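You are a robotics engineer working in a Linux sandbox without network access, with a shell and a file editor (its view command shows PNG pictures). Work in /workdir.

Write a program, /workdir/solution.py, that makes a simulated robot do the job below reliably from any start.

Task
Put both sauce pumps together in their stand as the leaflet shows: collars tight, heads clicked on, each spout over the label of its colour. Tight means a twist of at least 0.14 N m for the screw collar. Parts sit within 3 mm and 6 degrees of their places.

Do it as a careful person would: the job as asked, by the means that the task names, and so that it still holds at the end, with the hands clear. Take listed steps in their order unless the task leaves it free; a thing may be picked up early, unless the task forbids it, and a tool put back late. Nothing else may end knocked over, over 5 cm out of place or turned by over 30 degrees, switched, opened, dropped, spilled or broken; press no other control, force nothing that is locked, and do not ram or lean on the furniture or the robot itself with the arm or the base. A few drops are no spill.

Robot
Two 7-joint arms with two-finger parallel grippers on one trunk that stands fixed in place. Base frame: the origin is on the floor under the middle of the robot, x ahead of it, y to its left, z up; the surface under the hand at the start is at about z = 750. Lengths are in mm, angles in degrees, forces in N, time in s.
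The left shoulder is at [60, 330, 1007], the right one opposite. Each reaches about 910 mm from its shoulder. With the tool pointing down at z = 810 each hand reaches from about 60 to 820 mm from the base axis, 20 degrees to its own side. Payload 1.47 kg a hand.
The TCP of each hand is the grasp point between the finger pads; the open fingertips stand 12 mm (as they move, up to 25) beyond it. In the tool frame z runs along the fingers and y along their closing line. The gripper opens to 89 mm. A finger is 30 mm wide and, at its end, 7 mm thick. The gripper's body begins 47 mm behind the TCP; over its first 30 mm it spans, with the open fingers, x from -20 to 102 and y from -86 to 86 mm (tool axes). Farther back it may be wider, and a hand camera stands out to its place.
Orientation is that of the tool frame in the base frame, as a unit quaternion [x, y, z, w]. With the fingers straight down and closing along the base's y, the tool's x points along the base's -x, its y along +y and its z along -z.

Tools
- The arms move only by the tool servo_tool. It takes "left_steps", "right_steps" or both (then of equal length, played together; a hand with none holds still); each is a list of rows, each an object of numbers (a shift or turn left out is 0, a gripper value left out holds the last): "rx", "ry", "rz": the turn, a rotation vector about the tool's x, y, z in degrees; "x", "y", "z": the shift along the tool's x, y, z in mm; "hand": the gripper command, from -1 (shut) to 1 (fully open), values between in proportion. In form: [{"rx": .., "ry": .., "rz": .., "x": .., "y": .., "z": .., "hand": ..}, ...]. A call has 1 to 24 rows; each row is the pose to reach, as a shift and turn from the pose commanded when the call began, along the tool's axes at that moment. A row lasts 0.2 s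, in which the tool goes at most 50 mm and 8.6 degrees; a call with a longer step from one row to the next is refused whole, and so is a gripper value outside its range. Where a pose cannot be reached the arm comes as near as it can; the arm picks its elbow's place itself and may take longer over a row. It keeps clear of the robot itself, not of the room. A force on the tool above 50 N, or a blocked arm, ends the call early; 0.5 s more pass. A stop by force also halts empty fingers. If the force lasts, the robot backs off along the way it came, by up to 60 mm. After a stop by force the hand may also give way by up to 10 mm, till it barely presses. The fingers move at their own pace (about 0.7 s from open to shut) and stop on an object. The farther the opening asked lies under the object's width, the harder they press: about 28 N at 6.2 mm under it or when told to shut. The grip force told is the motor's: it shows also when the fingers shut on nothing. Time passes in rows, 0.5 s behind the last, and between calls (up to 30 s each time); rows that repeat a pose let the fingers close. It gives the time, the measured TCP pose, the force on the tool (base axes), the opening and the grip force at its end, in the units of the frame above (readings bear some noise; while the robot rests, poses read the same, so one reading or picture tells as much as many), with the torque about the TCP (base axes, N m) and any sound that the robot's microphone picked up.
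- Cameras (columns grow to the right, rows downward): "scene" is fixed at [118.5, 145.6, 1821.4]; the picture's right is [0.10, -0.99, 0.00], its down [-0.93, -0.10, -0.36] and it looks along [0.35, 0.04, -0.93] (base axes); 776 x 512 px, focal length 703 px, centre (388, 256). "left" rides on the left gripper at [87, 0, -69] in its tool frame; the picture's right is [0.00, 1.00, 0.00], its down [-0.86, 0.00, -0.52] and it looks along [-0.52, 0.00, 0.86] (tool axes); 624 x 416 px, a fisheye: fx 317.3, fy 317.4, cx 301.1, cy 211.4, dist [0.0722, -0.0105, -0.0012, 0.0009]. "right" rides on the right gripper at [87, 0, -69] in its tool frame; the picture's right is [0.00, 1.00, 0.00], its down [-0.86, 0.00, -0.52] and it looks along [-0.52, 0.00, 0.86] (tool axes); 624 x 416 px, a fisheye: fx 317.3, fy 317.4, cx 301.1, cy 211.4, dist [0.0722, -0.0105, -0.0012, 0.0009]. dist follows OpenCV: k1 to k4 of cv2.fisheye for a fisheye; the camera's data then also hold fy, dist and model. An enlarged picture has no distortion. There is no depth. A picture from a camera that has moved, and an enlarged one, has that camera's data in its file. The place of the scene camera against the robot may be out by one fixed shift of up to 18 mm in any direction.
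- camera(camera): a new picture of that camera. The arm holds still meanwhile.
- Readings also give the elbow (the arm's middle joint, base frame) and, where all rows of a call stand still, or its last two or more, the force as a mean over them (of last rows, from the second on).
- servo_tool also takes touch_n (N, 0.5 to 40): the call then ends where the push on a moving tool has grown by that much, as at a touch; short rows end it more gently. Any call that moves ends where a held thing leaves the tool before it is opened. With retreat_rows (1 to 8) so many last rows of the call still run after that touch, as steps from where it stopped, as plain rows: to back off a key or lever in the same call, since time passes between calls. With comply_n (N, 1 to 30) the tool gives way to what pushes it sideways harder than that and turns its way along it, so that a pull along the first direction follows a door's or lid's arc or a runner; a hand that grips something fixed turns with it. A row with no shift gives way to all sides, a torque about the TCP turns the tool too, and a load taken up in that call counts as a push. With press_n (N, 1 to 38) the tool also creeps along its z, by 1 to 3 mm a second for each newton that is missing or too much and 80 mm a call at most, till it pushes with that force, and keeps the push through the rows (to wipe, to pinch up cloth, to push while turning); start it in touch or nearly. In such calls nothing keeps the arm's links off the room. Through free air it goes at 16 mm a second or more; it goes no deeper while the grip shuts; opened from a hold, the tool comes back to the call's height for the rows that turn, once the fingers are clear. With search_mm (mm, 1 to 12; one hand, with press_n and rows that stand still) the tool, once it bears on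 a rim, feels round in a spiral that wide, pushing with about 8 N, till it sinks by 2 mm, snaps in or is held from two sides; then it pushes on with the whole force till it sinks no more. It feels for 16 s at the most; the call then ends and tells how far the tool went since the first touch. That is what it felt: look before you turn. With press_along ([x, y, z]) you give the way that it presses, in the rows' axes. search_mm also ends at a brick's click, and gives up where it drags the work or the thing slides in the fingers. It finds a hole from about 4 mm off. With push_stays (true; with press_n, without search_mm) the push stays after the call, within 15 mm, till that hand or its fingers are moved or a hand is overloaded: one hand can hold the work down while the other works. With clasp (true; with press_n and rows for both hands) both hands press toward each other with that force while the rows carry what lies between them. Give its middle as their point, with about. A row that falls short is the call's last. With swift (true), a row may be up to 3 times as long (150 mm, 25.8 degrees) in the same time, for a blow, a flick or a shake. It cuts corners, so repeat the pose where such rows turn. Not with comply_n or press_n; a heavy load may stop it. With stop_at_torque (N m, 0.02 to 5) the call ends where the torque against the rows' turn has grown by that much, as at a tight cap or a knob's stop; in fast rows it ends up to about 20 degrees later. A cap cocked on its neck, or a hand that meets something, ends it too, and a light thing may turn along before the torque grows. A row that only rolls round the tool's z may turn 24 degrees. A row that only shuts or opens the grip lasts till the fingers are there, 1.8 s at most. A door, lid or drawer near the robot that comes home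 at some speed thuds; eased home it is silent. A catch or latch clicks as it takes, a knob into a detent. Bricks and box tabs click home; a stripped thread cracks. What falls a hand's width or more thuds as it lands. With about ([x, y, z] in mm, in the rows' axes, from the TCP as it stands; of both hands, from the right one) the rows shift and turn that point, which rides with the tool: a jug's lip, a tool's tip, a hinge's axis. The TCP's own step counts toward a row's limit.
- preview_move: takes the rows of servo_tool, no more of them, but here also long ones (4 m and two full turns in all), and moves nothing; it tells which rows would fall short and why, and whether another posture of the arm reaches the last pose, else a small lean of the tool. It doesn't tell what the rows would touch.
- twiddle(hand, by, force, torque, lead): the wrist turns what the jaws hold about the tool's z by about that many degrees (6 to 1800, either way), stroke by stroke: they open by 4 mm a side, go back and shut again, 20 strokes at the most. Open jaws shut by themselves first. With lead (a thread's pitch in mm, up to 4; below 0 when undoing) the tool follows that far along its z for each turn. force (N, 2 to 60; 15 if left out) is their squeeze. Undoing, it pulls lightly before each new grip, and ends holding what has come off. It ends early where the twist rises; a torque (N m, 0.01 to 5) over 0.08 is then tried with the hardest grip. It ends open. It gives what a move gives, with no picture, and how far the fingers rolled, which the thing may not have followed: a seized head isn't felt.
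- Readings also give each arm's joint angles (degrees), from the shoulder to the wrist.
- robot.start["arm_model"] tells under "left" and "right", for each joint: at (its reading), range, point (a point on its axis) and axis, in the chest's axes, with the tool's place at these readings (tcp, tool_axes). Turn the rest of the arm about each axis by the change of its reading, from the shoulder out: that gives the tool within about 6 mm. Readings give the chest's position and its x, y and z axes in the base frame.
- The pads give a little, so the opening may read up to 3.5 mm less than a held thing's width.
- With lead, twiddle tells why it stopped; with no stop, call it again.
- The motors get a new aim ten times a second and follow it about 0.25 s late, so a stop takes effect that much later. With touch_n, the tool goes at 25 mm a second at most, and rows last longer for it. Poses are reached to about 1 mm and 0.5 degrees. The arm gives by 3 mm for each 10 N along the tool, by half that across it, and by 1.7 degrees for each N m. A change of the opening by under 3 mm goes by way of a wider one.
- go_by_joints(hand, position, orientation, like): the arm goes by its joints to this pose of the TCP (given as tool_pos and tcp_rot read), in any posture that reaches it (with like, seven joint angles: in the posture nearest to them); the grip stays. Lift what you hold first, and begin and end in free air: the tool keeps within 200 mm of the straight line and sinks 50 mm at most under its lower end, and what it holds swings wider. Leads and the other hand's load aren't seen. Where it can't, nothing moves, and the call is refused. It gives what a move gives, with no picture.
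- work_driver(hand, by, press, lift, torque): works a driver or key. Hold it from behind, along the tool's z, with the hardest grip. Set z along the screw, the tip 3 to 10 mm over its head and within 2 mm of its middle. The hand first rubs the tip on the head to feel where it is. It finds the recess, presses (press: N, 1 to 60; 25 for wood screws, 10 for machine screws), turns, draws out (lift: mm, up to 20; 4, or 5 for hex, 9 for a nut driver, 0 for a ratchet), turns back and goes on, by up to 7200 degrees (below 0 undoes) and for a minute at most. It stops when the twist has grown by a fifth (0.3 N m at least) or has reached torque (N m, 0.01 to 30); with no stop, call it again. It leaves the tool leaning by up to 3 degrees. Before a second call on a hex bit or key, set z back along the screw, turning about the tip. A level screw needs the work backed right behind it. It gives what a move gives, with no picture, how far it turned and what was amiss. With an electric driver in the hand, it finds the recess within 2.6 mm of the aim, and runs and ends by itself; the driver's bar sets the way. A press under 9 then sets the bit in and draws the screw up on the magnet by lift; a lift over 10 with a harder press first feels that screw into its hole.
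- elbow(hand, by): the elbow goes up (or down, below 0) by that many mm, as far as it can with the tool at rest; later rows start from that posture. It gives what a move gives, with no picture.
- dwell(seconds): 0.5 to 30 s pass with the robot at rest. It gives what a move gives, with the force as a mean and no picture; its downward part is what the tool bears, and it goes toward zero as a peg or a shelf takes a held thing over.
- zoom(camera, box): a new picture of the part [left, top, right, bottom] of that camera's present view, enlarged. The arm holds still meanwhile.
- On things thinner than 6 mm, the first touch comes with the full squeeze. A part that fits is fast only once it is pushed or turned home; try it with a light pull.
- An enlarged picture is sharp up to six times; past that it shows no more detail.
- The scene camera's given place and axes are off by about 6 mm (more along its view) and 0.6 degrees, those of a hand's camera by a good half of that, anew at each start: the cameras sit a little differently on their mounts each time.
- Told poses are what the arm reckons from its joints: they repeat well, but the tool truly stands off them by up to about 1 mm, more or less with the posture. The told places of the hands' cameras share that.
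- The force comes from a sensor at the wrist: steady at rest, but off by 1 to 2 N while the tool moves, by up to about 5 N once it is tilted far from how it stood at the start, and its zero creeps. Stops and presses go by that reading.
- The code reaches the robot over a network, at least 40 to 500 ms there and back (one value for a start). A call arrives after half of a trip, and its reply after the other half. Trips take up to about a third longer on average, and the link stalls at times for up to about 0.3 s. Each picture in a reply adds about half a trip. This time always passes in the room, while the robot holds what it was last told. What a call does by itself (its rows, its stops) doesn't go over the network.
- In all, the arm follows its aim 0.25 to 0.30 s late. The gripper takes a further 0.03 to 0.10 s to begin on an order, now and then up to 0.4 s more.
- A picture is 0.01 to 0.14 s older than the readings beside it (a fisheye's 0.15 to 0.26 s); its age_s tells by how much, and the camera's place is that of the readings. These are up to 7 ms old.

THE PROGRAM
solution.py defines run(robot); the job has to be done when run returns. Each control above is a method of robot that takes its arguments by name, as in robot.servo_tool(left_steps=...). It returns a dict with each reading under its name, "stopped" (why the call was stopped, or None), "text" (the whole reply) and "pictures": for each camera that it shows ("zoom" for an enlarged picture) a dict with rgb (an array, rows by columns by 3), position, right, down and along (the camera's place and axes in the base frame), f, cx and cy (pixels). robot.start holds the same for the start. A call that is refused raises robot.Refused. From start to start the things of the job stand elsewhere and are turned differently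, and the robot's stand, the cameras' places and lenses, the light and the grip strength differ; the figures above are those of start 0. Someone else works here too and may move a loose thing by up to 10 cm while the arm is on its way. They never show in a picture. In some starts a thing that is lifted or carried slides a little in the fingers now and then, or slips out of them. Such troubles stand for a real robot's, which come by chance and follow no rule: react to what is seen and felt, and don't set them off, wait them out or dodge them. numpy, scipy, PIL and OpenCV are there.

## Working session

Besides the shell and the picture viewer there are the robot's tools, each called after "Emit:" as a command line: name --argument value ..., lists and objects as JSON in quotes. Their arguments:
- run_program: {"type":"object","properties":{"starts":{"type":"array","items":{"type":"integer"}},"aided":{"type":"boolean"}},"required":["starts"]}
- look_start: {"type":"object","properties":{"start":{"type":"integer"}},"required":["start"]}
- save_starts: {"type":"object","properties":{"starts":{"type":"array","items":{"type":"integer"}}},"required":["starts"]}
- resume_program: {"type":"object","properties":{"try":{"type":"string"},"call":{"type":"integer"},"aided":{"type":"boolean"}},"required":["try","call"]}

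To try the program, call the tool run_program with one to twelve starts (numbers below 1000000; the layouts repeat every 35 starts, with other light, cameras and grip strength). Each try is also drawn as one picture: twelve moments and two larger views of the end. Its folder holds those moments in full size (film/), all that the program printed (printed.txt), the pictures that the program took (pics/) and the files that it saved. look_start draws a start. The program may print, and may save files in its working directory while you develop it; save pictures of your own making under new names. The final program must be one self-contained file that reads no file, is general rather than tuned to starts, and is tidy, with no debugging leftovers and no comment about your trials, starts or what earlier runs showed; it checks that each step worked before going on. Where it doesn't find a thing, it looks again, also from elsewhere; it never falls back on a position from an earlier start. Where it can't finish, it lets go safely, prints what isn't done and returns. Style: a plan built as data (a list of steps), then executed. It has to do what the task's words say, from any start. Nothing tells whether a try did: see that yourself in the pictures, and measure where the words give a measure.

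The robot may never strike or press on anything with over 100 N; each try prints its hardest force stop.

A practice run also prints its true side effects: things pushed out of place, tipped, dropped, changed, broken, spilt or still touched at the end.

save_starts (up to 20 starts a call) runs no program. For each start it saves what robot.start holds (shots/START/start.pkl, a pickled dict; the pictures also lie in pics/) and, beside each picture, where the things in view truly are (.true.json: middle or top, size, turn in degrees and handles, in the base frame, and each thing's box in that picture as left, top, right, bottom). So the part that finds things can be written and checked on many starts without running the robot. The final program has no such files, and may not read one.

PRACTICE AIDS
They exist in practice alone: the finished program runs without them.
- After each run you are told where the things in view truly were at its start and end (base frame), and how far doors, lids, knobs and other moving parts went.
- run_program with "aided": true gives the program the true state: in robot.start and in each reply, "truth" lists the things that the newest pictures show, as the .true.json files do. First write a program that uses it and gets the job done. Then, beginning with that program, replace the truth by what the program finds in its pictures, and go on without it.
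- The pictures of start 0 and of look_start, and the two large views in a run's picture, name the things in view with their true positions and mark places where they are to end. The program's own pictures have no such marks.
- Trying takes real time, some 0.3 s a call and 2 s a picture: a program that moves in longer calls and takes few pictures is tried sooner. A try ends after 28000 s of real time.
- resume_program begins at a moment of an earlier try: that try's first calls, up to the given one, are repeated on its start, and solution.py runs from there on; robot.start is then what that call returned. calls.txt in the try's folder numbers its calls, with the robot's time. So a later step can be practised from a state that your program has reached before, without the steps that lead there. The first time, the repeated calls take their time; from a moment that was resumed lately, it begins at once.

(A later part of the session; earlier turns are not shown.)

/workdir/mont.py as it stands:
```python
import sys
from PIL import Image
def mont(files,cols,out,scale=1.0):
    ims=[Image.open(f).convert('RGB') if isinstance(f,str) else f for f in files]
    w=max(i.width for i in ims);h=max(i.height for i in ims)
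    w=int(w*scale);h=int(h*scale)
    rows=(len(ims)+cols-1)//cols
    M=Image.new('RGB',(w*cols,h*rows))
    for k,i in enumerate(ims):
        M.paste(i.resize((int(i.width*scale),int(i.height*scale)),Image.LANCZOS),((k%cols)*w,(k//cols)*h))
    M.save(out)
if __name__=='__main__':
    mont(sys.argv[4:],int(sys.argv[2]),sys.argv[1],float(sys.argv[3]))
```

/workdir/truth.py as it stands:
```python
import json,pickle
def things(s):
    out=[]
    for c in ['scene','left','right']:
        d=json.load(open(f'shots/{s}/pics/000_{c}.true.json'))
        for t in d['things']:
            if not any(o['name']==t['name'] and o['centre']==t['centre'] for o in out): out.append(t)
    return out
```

View /workdir/v/a.png

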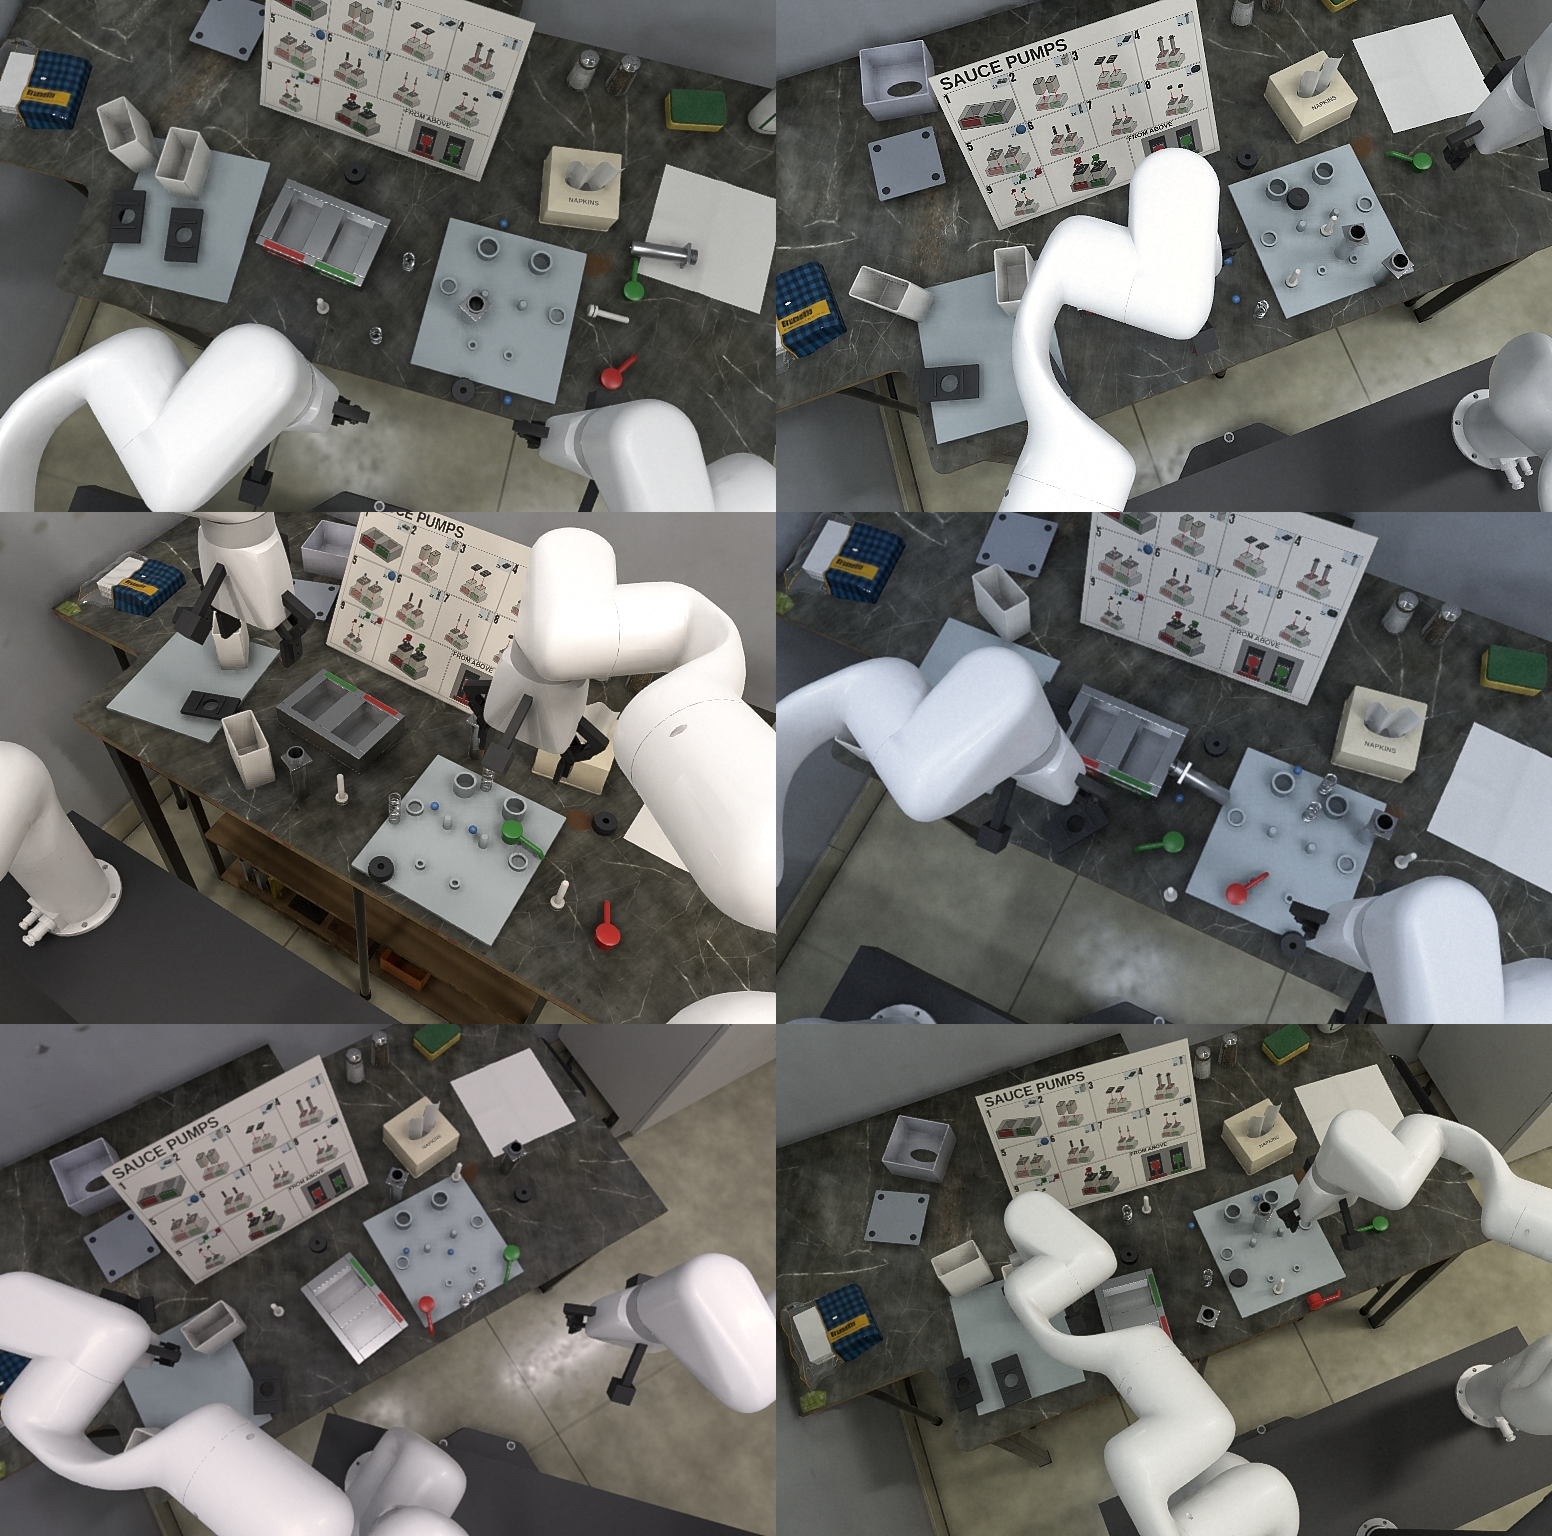

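View /workdir/v/b.png

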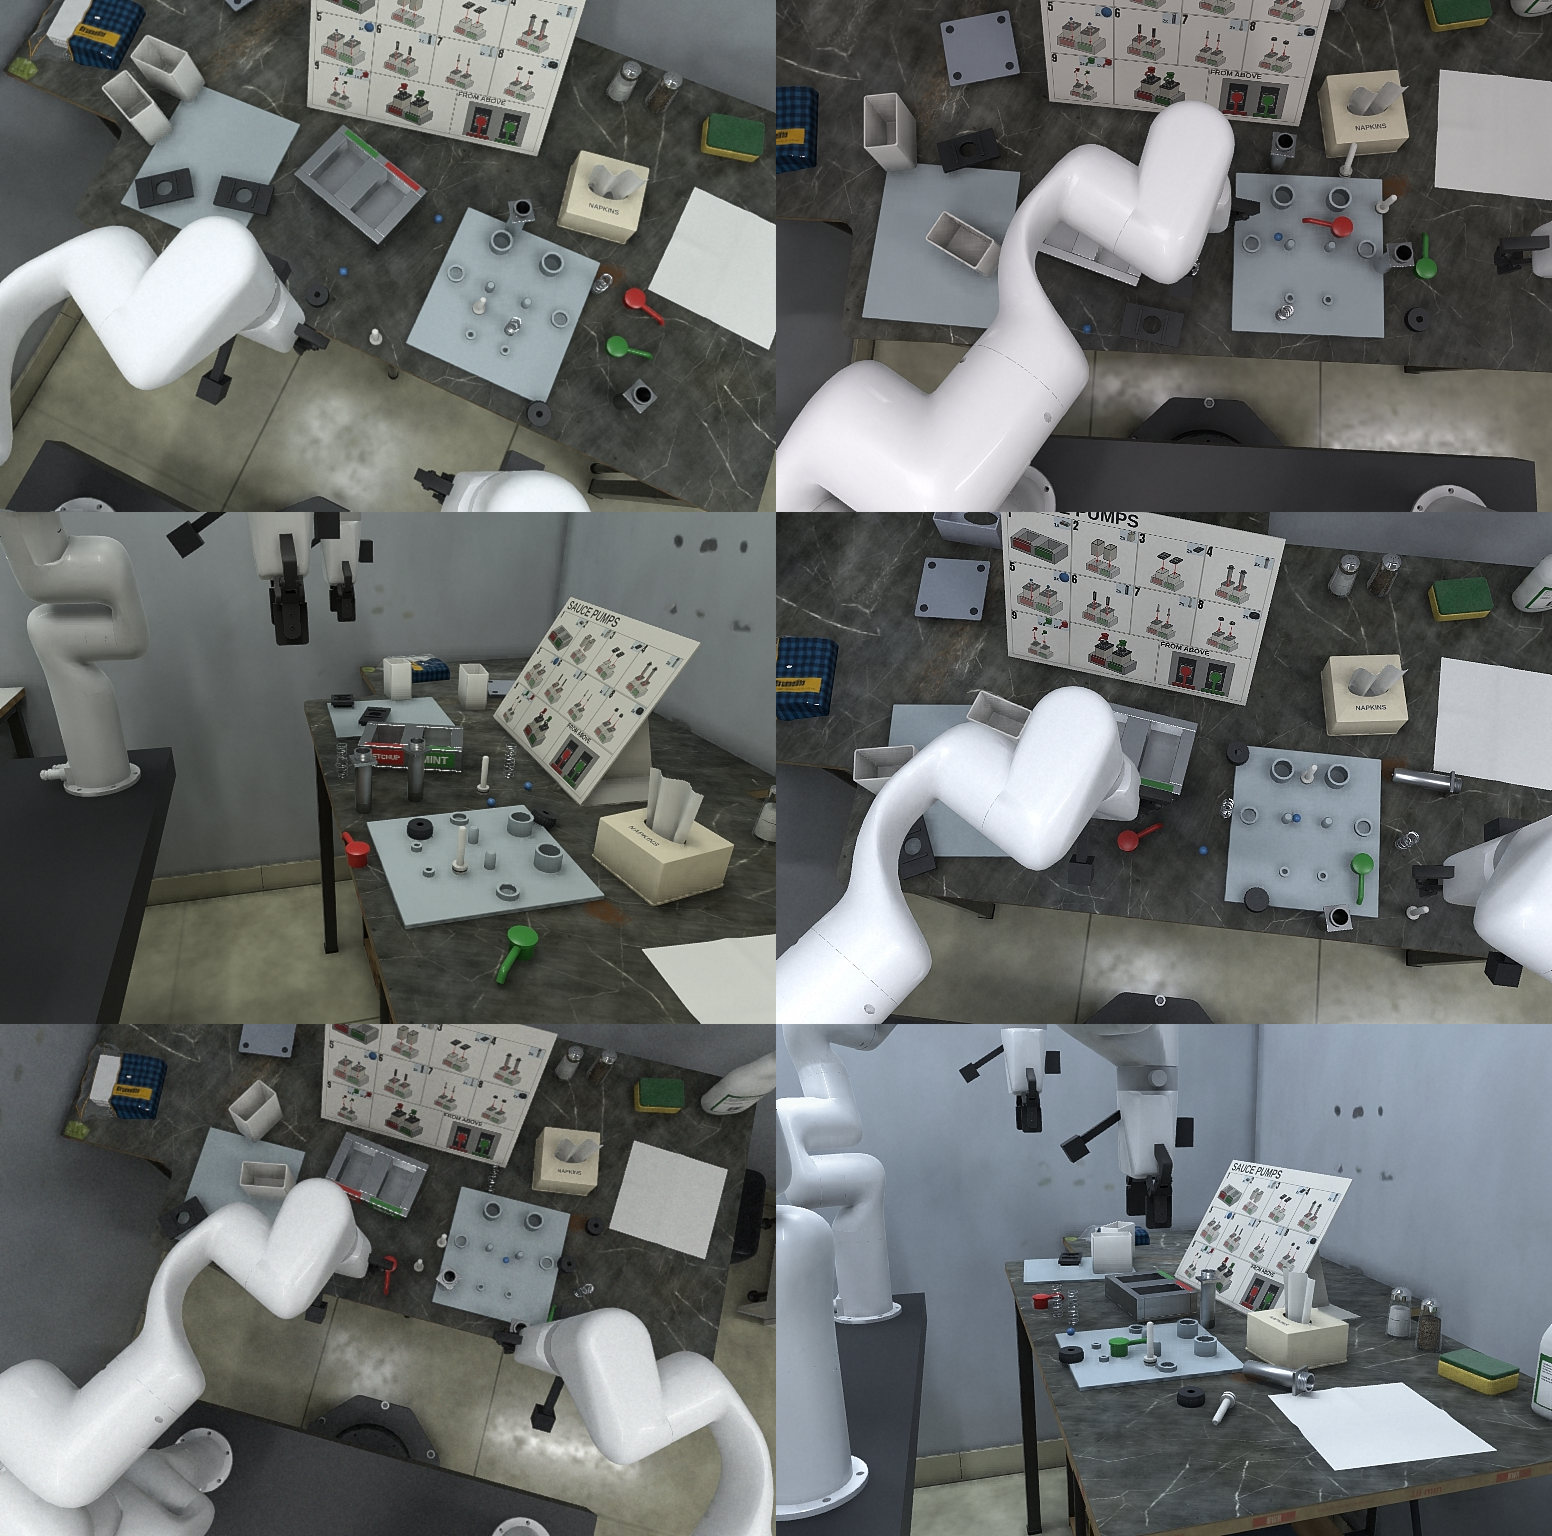

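```bash
cd /workdir; cat > solution.py <<'E'
import numpy as np, time, pickle
from scipy.spatial.transform import Rotation as Rot
def show(tag,r,t0):
    print('---',tag,round(time.time()-t0,2),list(r.get('pictures',{}).keys()))
    print(r['text'][:1500])
def run(robot):
    def call(name,**k):
        t0=time.time()
        try: r=getattr(robot,name)(**k)
        except robot.Refused as e:
            print('REFUSED',name,e); return
        show(name,r,t0); return r
    print([a for a in dir(robot) if not a.startswith('_')])
    r=call('servo_tool',left_steps=[{'z':-20},{'z':-40}])
    print(r.keys())
    call('preview_move',left_steps=[{'x':-900}])
    r=call('go_by_joints',hand='left',position=[600,200,950],orientation=[0,1,0,0])
    r=call('camera',camera='left')
    r=call('zoom',camera='left',box=[200,100,410,240])
    print({k:(v if k!='rgb' else v.shape) for k,v in r['pictures']['zoom'].items()})
    r=call('zoom',camera='left',box=[0,0,624,416])
    print({k:(v if k!='rgb' else v.shape) for k,v in r['pictures']['zoom'].items()})
    r=call('zoom',camera='left',box=[400,200,500,400])
    print({k:(v if k!='rgb' else v.shape) for k,v in r['pictures']['zoom'].items()})
    r=call('servo_tool',left_steps=[{'hand':-1}])
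    r=call('dwell',seconds=0.5)
    r=call('camera',camera='left')
    print(r['truth'])
E
```

```text
(no output)
```

Emit:
run_program --starts '[2]' --aided true

```text
start 2: the program ran to its end; ended at 11 s after 10 calls; force stops 0; side effects: none; picture: runs/006_start2/film.png
truly, at the start (base frame, mm): pump stand middle [656.0, 205.0, 774.0], turned -97.0 degrees; sauce jar middle [729.0, 576.0, 800.0], turned -52.0 degrees; jar lid middle [598.0, 541.0, 767.0], turned 105.0 degrees; pump barrel middle [590.0, -63.0, 811.0], turned -28.0 degrees; valve ball middle [476.0, -155.0, 757.0], turned 75.0 degrees; pump spring middle [514.0, 74.0, 781.0], turned -9.0 degrees; pump plunger middle [538.0, 173.0, 784.0], turned -105.0 degrees; sauce jar middle [703.0, 465.0, 802.0], turned -86.0 degrees; jar lid middle [593.0, 436.0, 767.0], turned -77.0 degrees; pump barrel middle [783.0, -350.0, 766.0], turned 5.0 degrees; valve ball middle [764.0, -81.0, 757.0], turned -24.0 degrees; pump spring middle [646.0, 56.0, 781.0], turned -100.0 degrees; pump plunger middle [655.0, -284.0, 758.0], turned 176.0 degrees; screw collar middle [784.0, 190.0, 758.0], turned 81.0 degrees; red pump head middle [571.0, -318.0, 762.0], turned 55.0 degrees; screw collar middle [472.0, -83.0, 762.0], turned 120.0 degrees
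truly, at the end (base frame, mm): pump stand middle [656.0, 205.0, 774.0], turned -97.0 degrees; sauce jar middle [729.0, 576.0, 800.0], turned -52.0 degrees; jar lid middle [598.0, 541.0, 767.0], turned 105.0 degrees; pump barrel middle [590.0, -63.0, 811.0], turned -28.0 degrees; valve ball middle [476.0, -155.0, 757.0], turned 75.0 degrees; pump spring middle [514.0, 74.0, 781.0], turned -9.0 degrees; pump plunger middle [538.0, 173.0, 784.0], turned -105.0 degrees; sauce jar middle [703.0, 465.0, 802.0], turned -86.0 degrees; jar lid middle [593.0, 436.0, 767.0], turned -77.0 degrees; pump barrel middle [783.0, -350.0, 766.0], turned 5.0 degrees; valve ball middle [764.0, -81.0, 757.0], turned -24.0 degrees; pump spring middle [646.0, 56.0, 781.0], turned -100.0 degrees; pump plunger middle [655.0, -284.0, 758.0], turned 176.0 degrees; screw collar middle [784.0, 190.0, 758.0], turned 81.0 degrees; red pump head middle [571.0, -318.0, 762.0], turned 55.0 degrees; screw collar middle [472.0, -83.0, 762.0], turned 120.0 degrees
orce: 0.1
right_joint angles: [79.2, -33.3, -48.0, 126.5, -24.6, 78.4, -138.4]
right_elbow: [73.9, -465.9, 1271.0]
chest position: [-0.0, -0.0, 1007.0]
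chest axes: [[1.0, 0.0, 0.0], [0.0, 1.0, 0.0], [0.0, 0.0, 1.0]]
--- camera 1.46 ['left']
taken
[{'name': 'pump stand', 'centre': [656.0, 205.0, 774.0], 'size': [190.0, 124.0, 48.0], 'yaw': -97.0, 'tilt': 0, 'foot_top_z': [750.0, 798.0]}, {'name': 'sauce jar', 'centre': [729.0, 576.0, 800.0], 'size': [52.0, 92.0, 88.0], 'yaw': -52.0, 'tilt': 8, 'foot_top_z': [750.0, 850.0]}, {'name': 'jar lid', 'centre': [598.0, 541.0, 767.0], 'size': [54.0, 94.0, 19.0], 'yaw': 105.0, 'tilt': 0, 'foot_top_z': [758.0, 776.0]}, {'name': 'pump barrel', 'centre': [590.0, -63.0, 811.0], 'size': [36.0, 36.0, 106.0], 'yaw': -28.0, 'tilt': 0, 'foot_top_z': [758.0, 864.0]}, {'name': 'valve ball', 'centre': [476.0, -155.0, 757.0], 'size': [14.0, 14.0, 14.0], 'yaw': 75.0, 'tilt': 0, 'foot_top_z': [750.0, 764.0]}, {'name': 'pump spring', 'centre': [514.0, 74.0, 781.0], 'size': [19.0, 18.0, 62.0], 'yaw': -9.0, 'tilt': 0, 'foot_top_z': [750.0, 812.0]}, {'name': 'pump plunger', 'centre': [538.0, 173.0, 784.0], 'size': [20.0, 20.0, 68.0], 'yaw': -105.0, 'tilt': 0, 'foot_top_z': [750.0, 818.0]}, {'name': 'sauce jar', 'centre': [703.0, 465.0, 802.0], 'size': [52.0, 92.0, 88.0], 'yaw': -86.0, 'tilt': 0, 'foot_top_z': [758.0, 846.0]}, {'name': 'jar lid', 'centre': [593.0, 436.0, 767.0], 'size': [54.0, 94.0, 19.0], 'yaw': -77.0, 'tilt': 0, 'foot_top_z': [758.0, 776.0]}, {'name': 'pump barrel', 'centre': [783.0, -350.0, 766.0], 'size': [36.0, 36.0, 106.0], 'yaw': 5.0, 'tilt': 87, 'foot_top_z': [745.0, 787.0]}, {'name': 'valve ball', 'centre': [764.0, -81.0, 757.0], 'size': [14.0, 14.0, 14.0], 'yaw': -24.0, 'tilt': 0, 'foot_top_z': [750.0, 764.0]}, {'name': 'pump spring', 'centre': [646.0, 56.0, 781.0], 'size': [19.0, 18.0, 62.0], 'yaw': -100.0, 'tilt': 0, 'foot_top_z': [750.0, 812.0]}, {'name': 'pump plunger',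 'centre': [655.0, -284.0, 758.0], 'size': [20.0, 20.0, 68.0], 'yaw': 176.0, 'tilt': 95, 'foot_top_z': [741.0, 775.0]}, {'name': 'screw collar', 'centre': [784.0, 190.0, 758.0], 'size': [38.0, 38.0, 16.0], 'yaw': 81.0, 'tilt': 0, 'foot_top_z': [750.0, 766.0]}, {'name': 'red pump head', 'centre': [571.0, -318.0, 762.0], 'size': [33.0, 79.0, 25.0], 'yaw': 55.0, 'tilt': 0, 'foot_top_z': [750.0, 775.0]}, {'name': 'screw collar', 'centre': [472.0, -83.0, 762.0], 'size': [38.0, 38.0, 16.0], 'yaw': 120.0, 'tilt': 13, 'foot_top_z': [748.0, 776.0]}]
```

```bash
cd /workdir; cat runs/006_start2/printed.txt | grep -v '^right_\|^chest' | cut -c1-900; cat runs/006_start2/calls.txt; ls runs/006_start2/pics
```

```text
['Refused', 'start']
--- servo_tool 0.92 []
clock: 1.2
left_tool_pos: [372.8, 119.0, 1145.1]
left_tcp_rot: [0.0, 1.0, 0.0, 0.0]
left_contact_force: [0.1, -0.5, -0.1]
left_moment: [0.07, 0.02, -0.01]
left_finger_gap: 88.7
left_grip_force: 0.1
left_joint angles: [53.7, -18.3, -15.5, 105.4, -4.8, 92.3, -141.3]
left_elbow: [45.0, 373.9, 1300.9]
left joints allow a turn about the tool's z of: [40.0, -330.0]
dict_keys(['stopped', 'text', 'clock', 'left_tool_pos', 'left_tcp_rot', 'left_contact_force', 'left_moment', 'left_finger_gap', 'left_grip_force', 'left_joint angles', 'left_elbow', 'right_tool_pos', 'right_tcp_rot', 'right_contact_force', 'right_moment', 'right_finger_gap', 'right_grip_force', 'right_joint angles', 'right_elbow', "left joints allow a turn about the tool's z of", 'chest position', 'chest axes', 'truth', 'pictures'])
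--- preview_move 0.64 []
left hand would fall short: row 1 (row 1: the arm is stretched; short by 653.0 mm and 0.0 degrees; no clear posture reaches the last pose from here)
--- go_by_joints 2.21 []
clock: 4.4
left_tool_pos: [600.3, 199.8, 949.8]
left_tcp_rot: [-0.001, 1.0, 0.0, -0.001]
left_contact_force: [0.1, -0.3, 0.5]
left_moment: [0.06, 0.02, 0.0]
left_finger_gap: 88.7
left_grip_force: 0.1
left_joint angles: [-37.5, 31.9, 64.1, 96.3, -30.0, 71.3, -146.6]
left_elbow: [227.1, 399.0, 1244.0]
--- camera 1.54 ['left']
taken
--- zoom 1.52 ['zoom']
2.79 times; it has an f, cx and cy of its own
{'position': array([ 514.4,  199.7, 1019.9]), 'right': array([-2.2e-03,  1.0e+00,  4.0e-04]), 'down': array([0.8569, 0.0016, 0.5156]), 'along': array([ 0.5155,  0.0015, -0.8569]), 'f': 884.5, 'cx': 299.3, 'cy': 436.3, 'age_s': 0.236, 'rgb': (624, 624, 3)}
--- zoom 1.25 ['zoom']
0.46 times; it has an f, cx and cy of its own
{'position': array([ 514.4,  199.7, 1019.9]), 'right': array([-2.2e-03,  1.0e+00,  4.0e-04]), 'down': array([0.8569, 0.0016, 0.5155]), 'along': array([ 0.5155,  0.0015, -0.8569]), 'f': 145.5, 'cx': 311.8, 'cy': 311.8, 'age_s': 0.251, 'rgb': (624, 624, 3)}
--- zoom 1.17 ['zoom']
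2.50 times; it has an f, cx and cy of its own
{'position': array([ 514.4,  199.7, 1019.9]), 'right': array([-2.2e-03,  1.0e+00,  3.0e-04]), 'down': array([0.8569, 0.0017, 0.5155]), 'along': array([ 0.5155,  0.0015, -0.8569]), 'f': 791.8, 'cx': -127.2, 'cy': 31.7, 'age_s': 0.245, 'rgb': (624, 624, 3)}
--- servo_tool 0.71 []
clock: 8.4
left_tool_pos: [600.2, 199.7, 949.6]
left_tcp_rot: [-0.002, 1.0, 0.001, -0.001]
left_contact_force: [0.0, -0.3, -0.1]
left_mean force: [0.04, -0.26, 0.01]
left_moment: [0.05, 0.0, 0.0]
left_finger_gap: 0.0
left_grip_force: 18.8
left_joint angles: [-37.5, 31.8, 64.0, 96.3, -30.0, 71.3, -146.6]
left_elbow: [227.2, 398.0, 1244.0]
left joints allow a turn about the tool's z of: [40.0, -340.0]
--- dwell 0.82 []
clock: 9.8
left_tool_pos: [600.2, 199.7, 949.6]
left_tcp_rot: [-0.002, 1.0, 0.001, -0.001]
left_contact_force: [0.1, -0.3, 0.1]
left_mean force: [0.11, -0.15, 0.04]
left_moment: [0.05, 0.02, -0.01]
left_finger_gap: 0.0
left_grip_force: 18.7
left_joint angles: [-37.5, 31.8, 64.0, 96.3, -30.0, 71.3, -146.6]
left_elbow: [227.2, 398.0, 1244.0]
--- camera 1.46 ['left']
taken
[{'name': 'pump stand', 'centre': [656.0, 205.0, 774.0], 'size': [190.0, 124.0, 48.0], 'yaw': -97.0, 'tilt': 0, 'foot_top_z': [750.0, 798.0]}, {'name': 'sauce jar', 'centre': [729.0, 576.0, 800.0], 'size': [52.0, 92.0, 88.0], 'yaw': -52.0, 'tilt': 8, 'foot_top_z': [750.0, 850.0]}, {'name': 'jar lid', 'centre': [598.0, 541.0, 767.0], 'size': [54.0, 94.0, 19.0], 'yaw': 105.0, 'tilt': 0, 'foot_top_z': [758.0, 776.0]}, {'name': 'pump barrel', 'centre': [590.0, -63.0, 811.0], 'size': [36.0, 36.0, 106.0], 'yaw': -28.0, 'tilt': 0, 'foot_top_z': [758.0, 864.0]}, {'name': 'valve ball', 'centre': [476.0, -155.0, 757.0], 'size': [14.0, 14.0, 14.0], 'yaw': 75.0, 'tilt': 0, 'foot_top_z':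 [750.0, 764.0]}, {'name': 'pump spring', 'centre': [514.0, 74.0, 781.0], 'size': [19.0, 18.0, 62.0], 'yaw': -9.0, 'tilt': 0, 'foot_top_z': [750.0, 812.0]}, {'name': 'pump plunger', 'centre': [538.0, 173.0, 784.0], 's
1 1.2 s servo_tool
2 1.5 s preview_move
3 4.4 s go_by_joints
4 4.8 s camera
5 5.4 s zoom
6 6.0 s zoom
7 6.5 s zoom
8 8.4 s servo_tool
9 9.8 s dwell
10 10.2 s camera
000_left.json
000_left.png
000_right.json
000_right.png
000_scene.json
000_scene.png
004_left.json
004_left.png
005_zoom.json
005_zoom.png
007_zoom.json
007_zoom.png
008_zoom.json
008_zoom.png
011_left.json
011_left.png
```

```bash
cd /workdir; P=runs/006_start2/pics; python3 mont.py v/a.png 3 1 $P/004_left.png $P/005_zoom.png $P/007_zoom.png $P/011_left.png $P/008_zoom.png; cat $P/004_left.json
```

```text
{"position": [514.5, 199.8, 1019.9], "right": [-0.0022, 1.0, 0.0], "down": [0.8569, 0.0019, 0.5156], "along": [0.5156, 0.0012, -0.8569], "f": 317.3, "cx": 301.1, "cy": 211.4, "fy": 317.4, "dist": [0.0722, -0.0105, -0.0012, 0.0009], "model": "fisheye", "age_s": 0.242}
```

View /workdir/v/a.png

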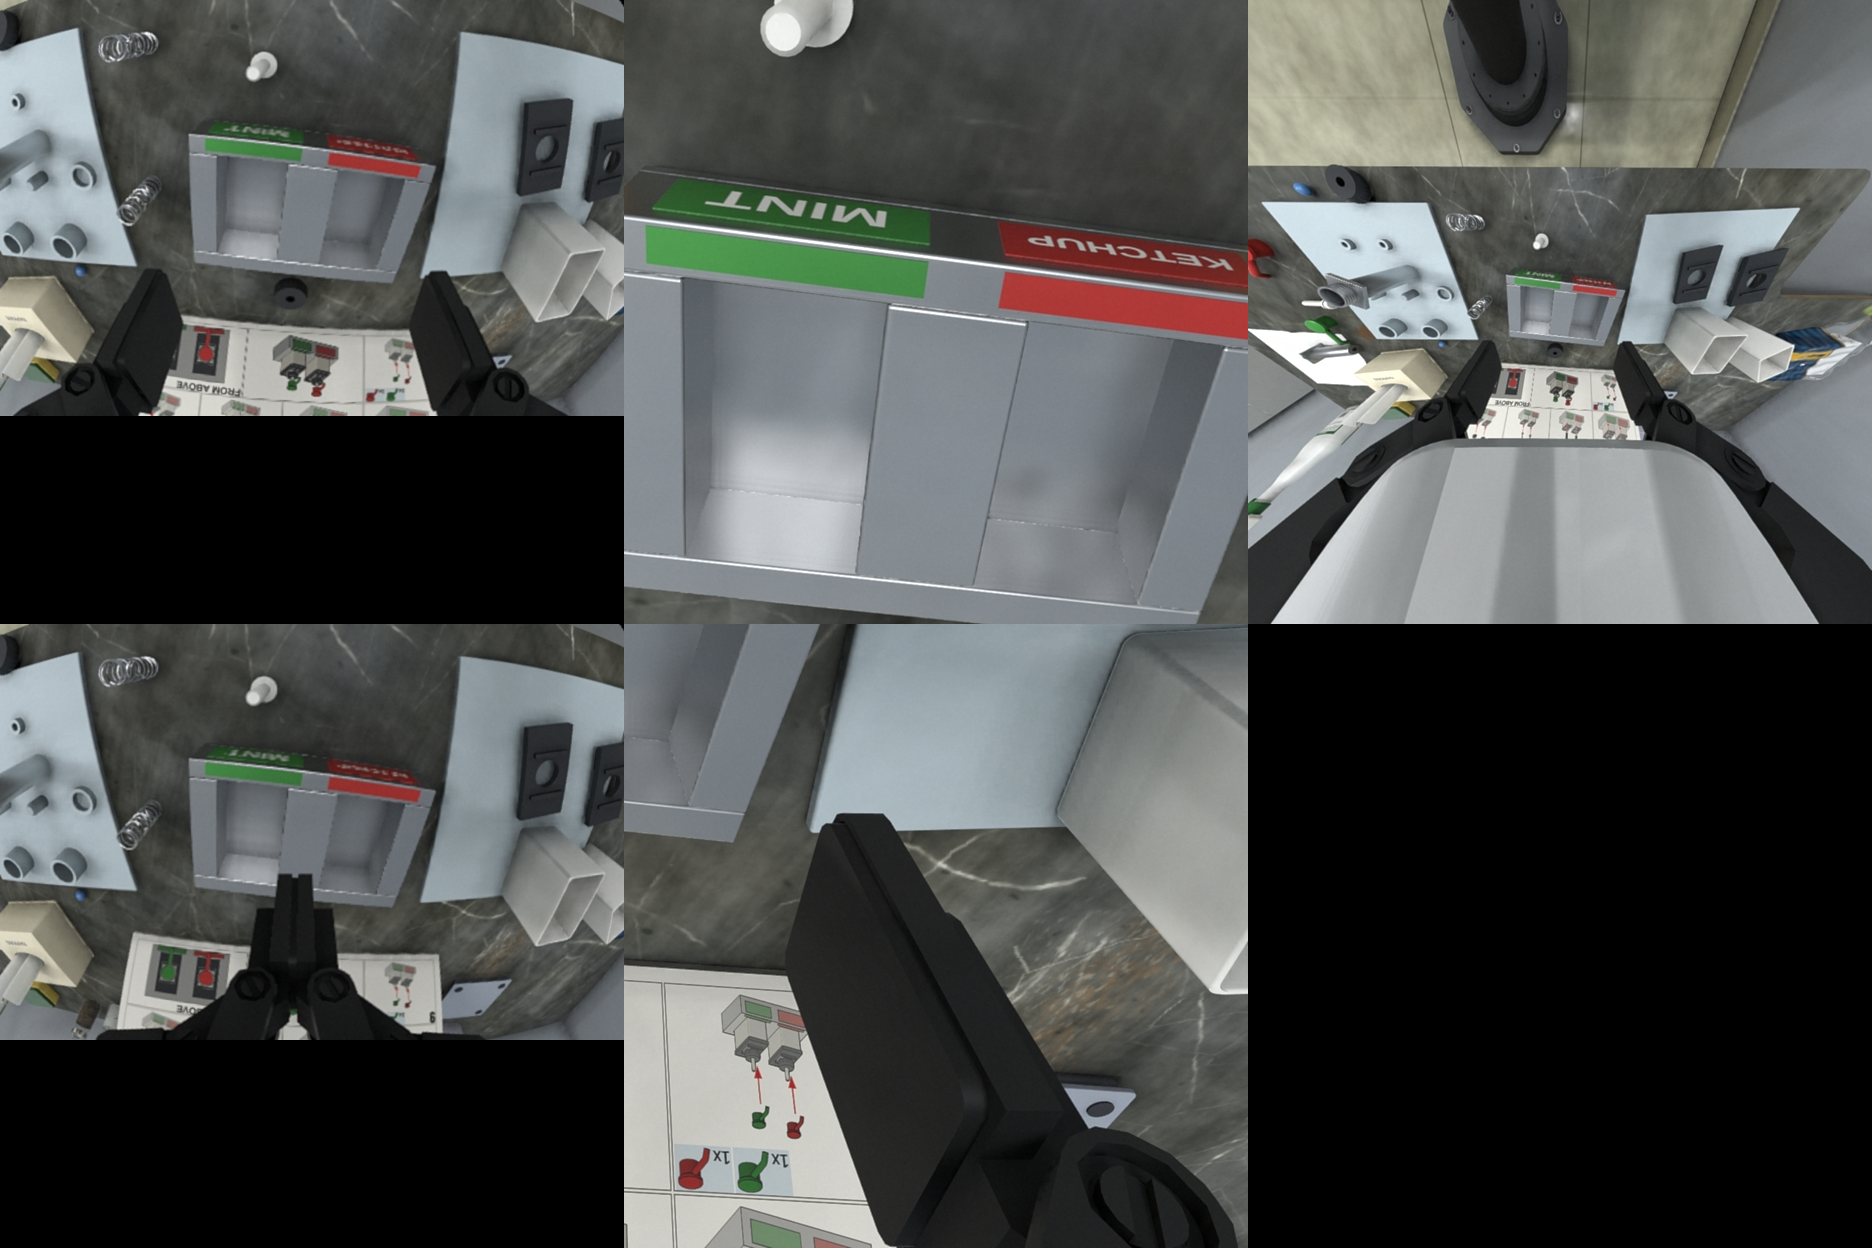

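```bash
cd /workdir; ls
python3 -c "
import pickle,numpy as np
for s in [0,1,2,10,20,28,33]:
    d=pickle.load(open(f'shots/{s}/start.pkl','rb'))
    print(s,d['left_tool_pos'],d['right_tool_pos'],d['chest position'],d['left_joint angles'],d['right_joint angles'])
    for c in ['left','right','scene']:
        p=d['pictures'][c]; print('   ',c,p['f'],p['cx'],p['cy'],p.get('fy'),p.get('dist'),p['rgb'].shape, p['position']-(np.array(d[c+'_tool_pos']) if c!='scene' else 0),p['along'])
"
```

```text
mont.py
pics
runs
shots
solution.py
start0
truth.py
v
0 [434.1, 160.6, 1027.0] [369.2, -130.9, 1115.1] [0.1, -0.0, 1007.0] [39.6, -13.5, -13.8, 120.8, -3.3, 72.3, -152.7] [55.5, -21.9, -17.6, 113.1, -6.6, 87.8, -140.7]
    left 317.3 301.1 211.4 317.4 [ 0.0722 -0.0105 -0.0012  0.0009] (416, 624, 3) [-87.1   0.3  69.7] [ 5.175e-01  7.000e-04 -8.557e-01]
    right 317.3 301.1 211.4 317.4 [ 0.0722 -0.0105 -0.0012  0.0009] (416, 624, 3) [-86.9   0.2  69. ] [ 0.5181 -0.     -0.8553]
    scene 703.4 388.0 256.0 None None (512, 776, 3) [ 118.5  145.6 1821.4] [ 0.3532  0.0365 -0.9348]
1 [454.6, 86.0, 1012.3] [402.2, -228.5, 1048.6] [0.1, -0.0, 1007.1] [27.7, -2.5, 3.9, 112.3, 0.2, 70.2, -148.5] [76.9, -37.7, -45.0, 125.3, -25.7, 84.0, -138.5]
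    left 317.3 301.1 211.4 317.4 [ 0.0722 -0.0105 -0.0012  0.0009] (416, 624, 3) [-86.8   0.4  70. ] [ 0.517  -0.0011 -0.856 ]
    right 317.3 301.1 211.4 317.4 [ 0.0722 -0.0105 -0.0012  0.0009] (416, 624, 3) [-87.    0.3  69.2] [ 0.517  -0.0009 -0.856 ]
    scene 703.4 388.0 256.0 None None (512, 776, 3) [ 268.6  144.2 1872.1] [ 0.2729 -0.0473 -0.9609]
2 [372.9, 118.5, 1105.6] [413.3, -207.9, 1024.4] [-0.0, -0.0, 1007.0] [53.7, -19.8, -15.8, 113.2, -5.3, 86.0, -140.8] [79.2, -33.3, -48.0, 126.5, -24.6, 78.4, -138.4]
    left 317.3 301.1 211.4 317.4 [ 0.0722 -0.0105 -0.0012  0.0009] (416, 624, 3) [-85.6   0.   70.4] [ 5.166e-01 -5.000e-04 -8.562e-01]
    right 317.3 301.1 211.4 317.4 [ 0.0722 -0.0105 -0.0012  0.0009] (416, 624, 3) [-86.5   0.1  69.3] [ 0.5171 -0.0011 -0.8559]
    scene 698.1 388.0 256.0 None None (512, 776, 3) [ 352.3   -2.  1908.1] [ 0.2551  0.0727 -0.9642]
10 [438.0, 149.6, 1061.5] [355.6, -163.1, 1102.2] [-0.0, -0.3, 1007.1] [40.3, -12.1, -13.2, 113.8, -2.8, 78.0, -152.0] [64.0, -30.0, -25.1, 119.5, -12.2, 88.2, -137.7]
    left 317.3 301.1 211.4 317.4 [ 0.0722 -0.0105 -0.0012  0.0009] (416, 624, 3) [-86.6  -0.7  70.1] [ 5.173e-01  8.000e-04 -8.558e-01]
    right 317.3 301.1 211.4 317.4 [ 0.0722 -0.0105 -0.0012  0.0009] (416, 624, 3) [-86.5  -0.5  69.5] [ 0.517  0.001 -0.856]
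    scene 703.4 388.0 256.0 None None (512, 776, 3) [ 343.2  -66.4 1906.5] [ 0.2751  0.1276 -0.9529]
20 [185.9, 710.4, 1076.9] [385.5, 71.6, 1064.4] [-0.2, 0.0, 1007.2] [-71.3, -15.1, -0.3, 114.6, 0.0, 80.5, 108.6] [47.1, 7.4, 4.3, 92.0, -0.8, 80.4, -128.7]
    left 317.3 301.1 211.4 317.4 [ 0.0722 -0.0105 -0.0012  0.0009] (416, 624, 3) [-86.8  -1.   70.1] [ 0.5195  0.0011 -0.8545]
    right 317.3 301.1 211.4 317.4 [ 0.0722 -0.0105 -0.0012  0.0009] (416, 624, 3) [-87.2  -0.3  68.9] [ 0.5221  0.0009 -0.8529]
    scene 542.9 388.0 256.0 None None (512, 776, 3) [ 178.2  347.6 1852.6] [ 0.2363  0.0629 -0.9696]
28 [509.1, 378.6, 1019.2] [385.4, -71.6, 1090.0] [-0.1, 0.1, 1007.2] [-90.5, -24.0, 72.8, 112.9, 23.7, 75.9, 154.6] [38.1, -12.1, 0.4, 109.6, 0.0, 82.5, -141.5]
    left 317.3 301.1 211.4 317.4 [ 0.0722 -0.0105 -0.0012  0.0009] (416, 624, 3) [-87.3   0.8  70.4] [ 0.516  -0.0018 -0.8566]
    right 317.3 301.1 211.4 317.4 [ 0.0722 -0.0105 -0.0012  0.0009] (416, 624, 3) [-87.    0.3  69.3] [ 0.5172 -0.001  -0.8559]
    scene 580.3 388.0 256.0 None None (512, 776, 3) [ 349.3 -686.7 1225.5] [ 0.1886  0.8823 -0.4312]
33 [369.2, 130.1, 1112.4] [475.1, -244.3, 1015.6] [0.1, 0.1, 1007.0] [60.5, -22.5, -21.4, 113.4, -8.0, 87.7, -139.1] [76.0, -20.4, -56.4, 119.4, -17.7, 73.0, -153.4]
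    left 317.3 301.1 211.4 317.4 [ 0.0722 -0.0105 -0.0012  0.0009] (416, 624, 3) [-87.    0.8  70.2] [ 0.5177 -0.0009 -0.8556]
    right 317.3 301.1 211.4 317.4 [ 0.0722 -0.0105 -0.0012  0.0009] (416, 624, 3) [-86.9   0.5  69.4] [ 5.175e-01 -6.000e-04 -8.557e-01]
    scene 703.4 388.0 256.0 None None (512, 776, 3) [  238.2 -1095.1  1168. ] [ 0.2887  0.9224 -0.2566]
```

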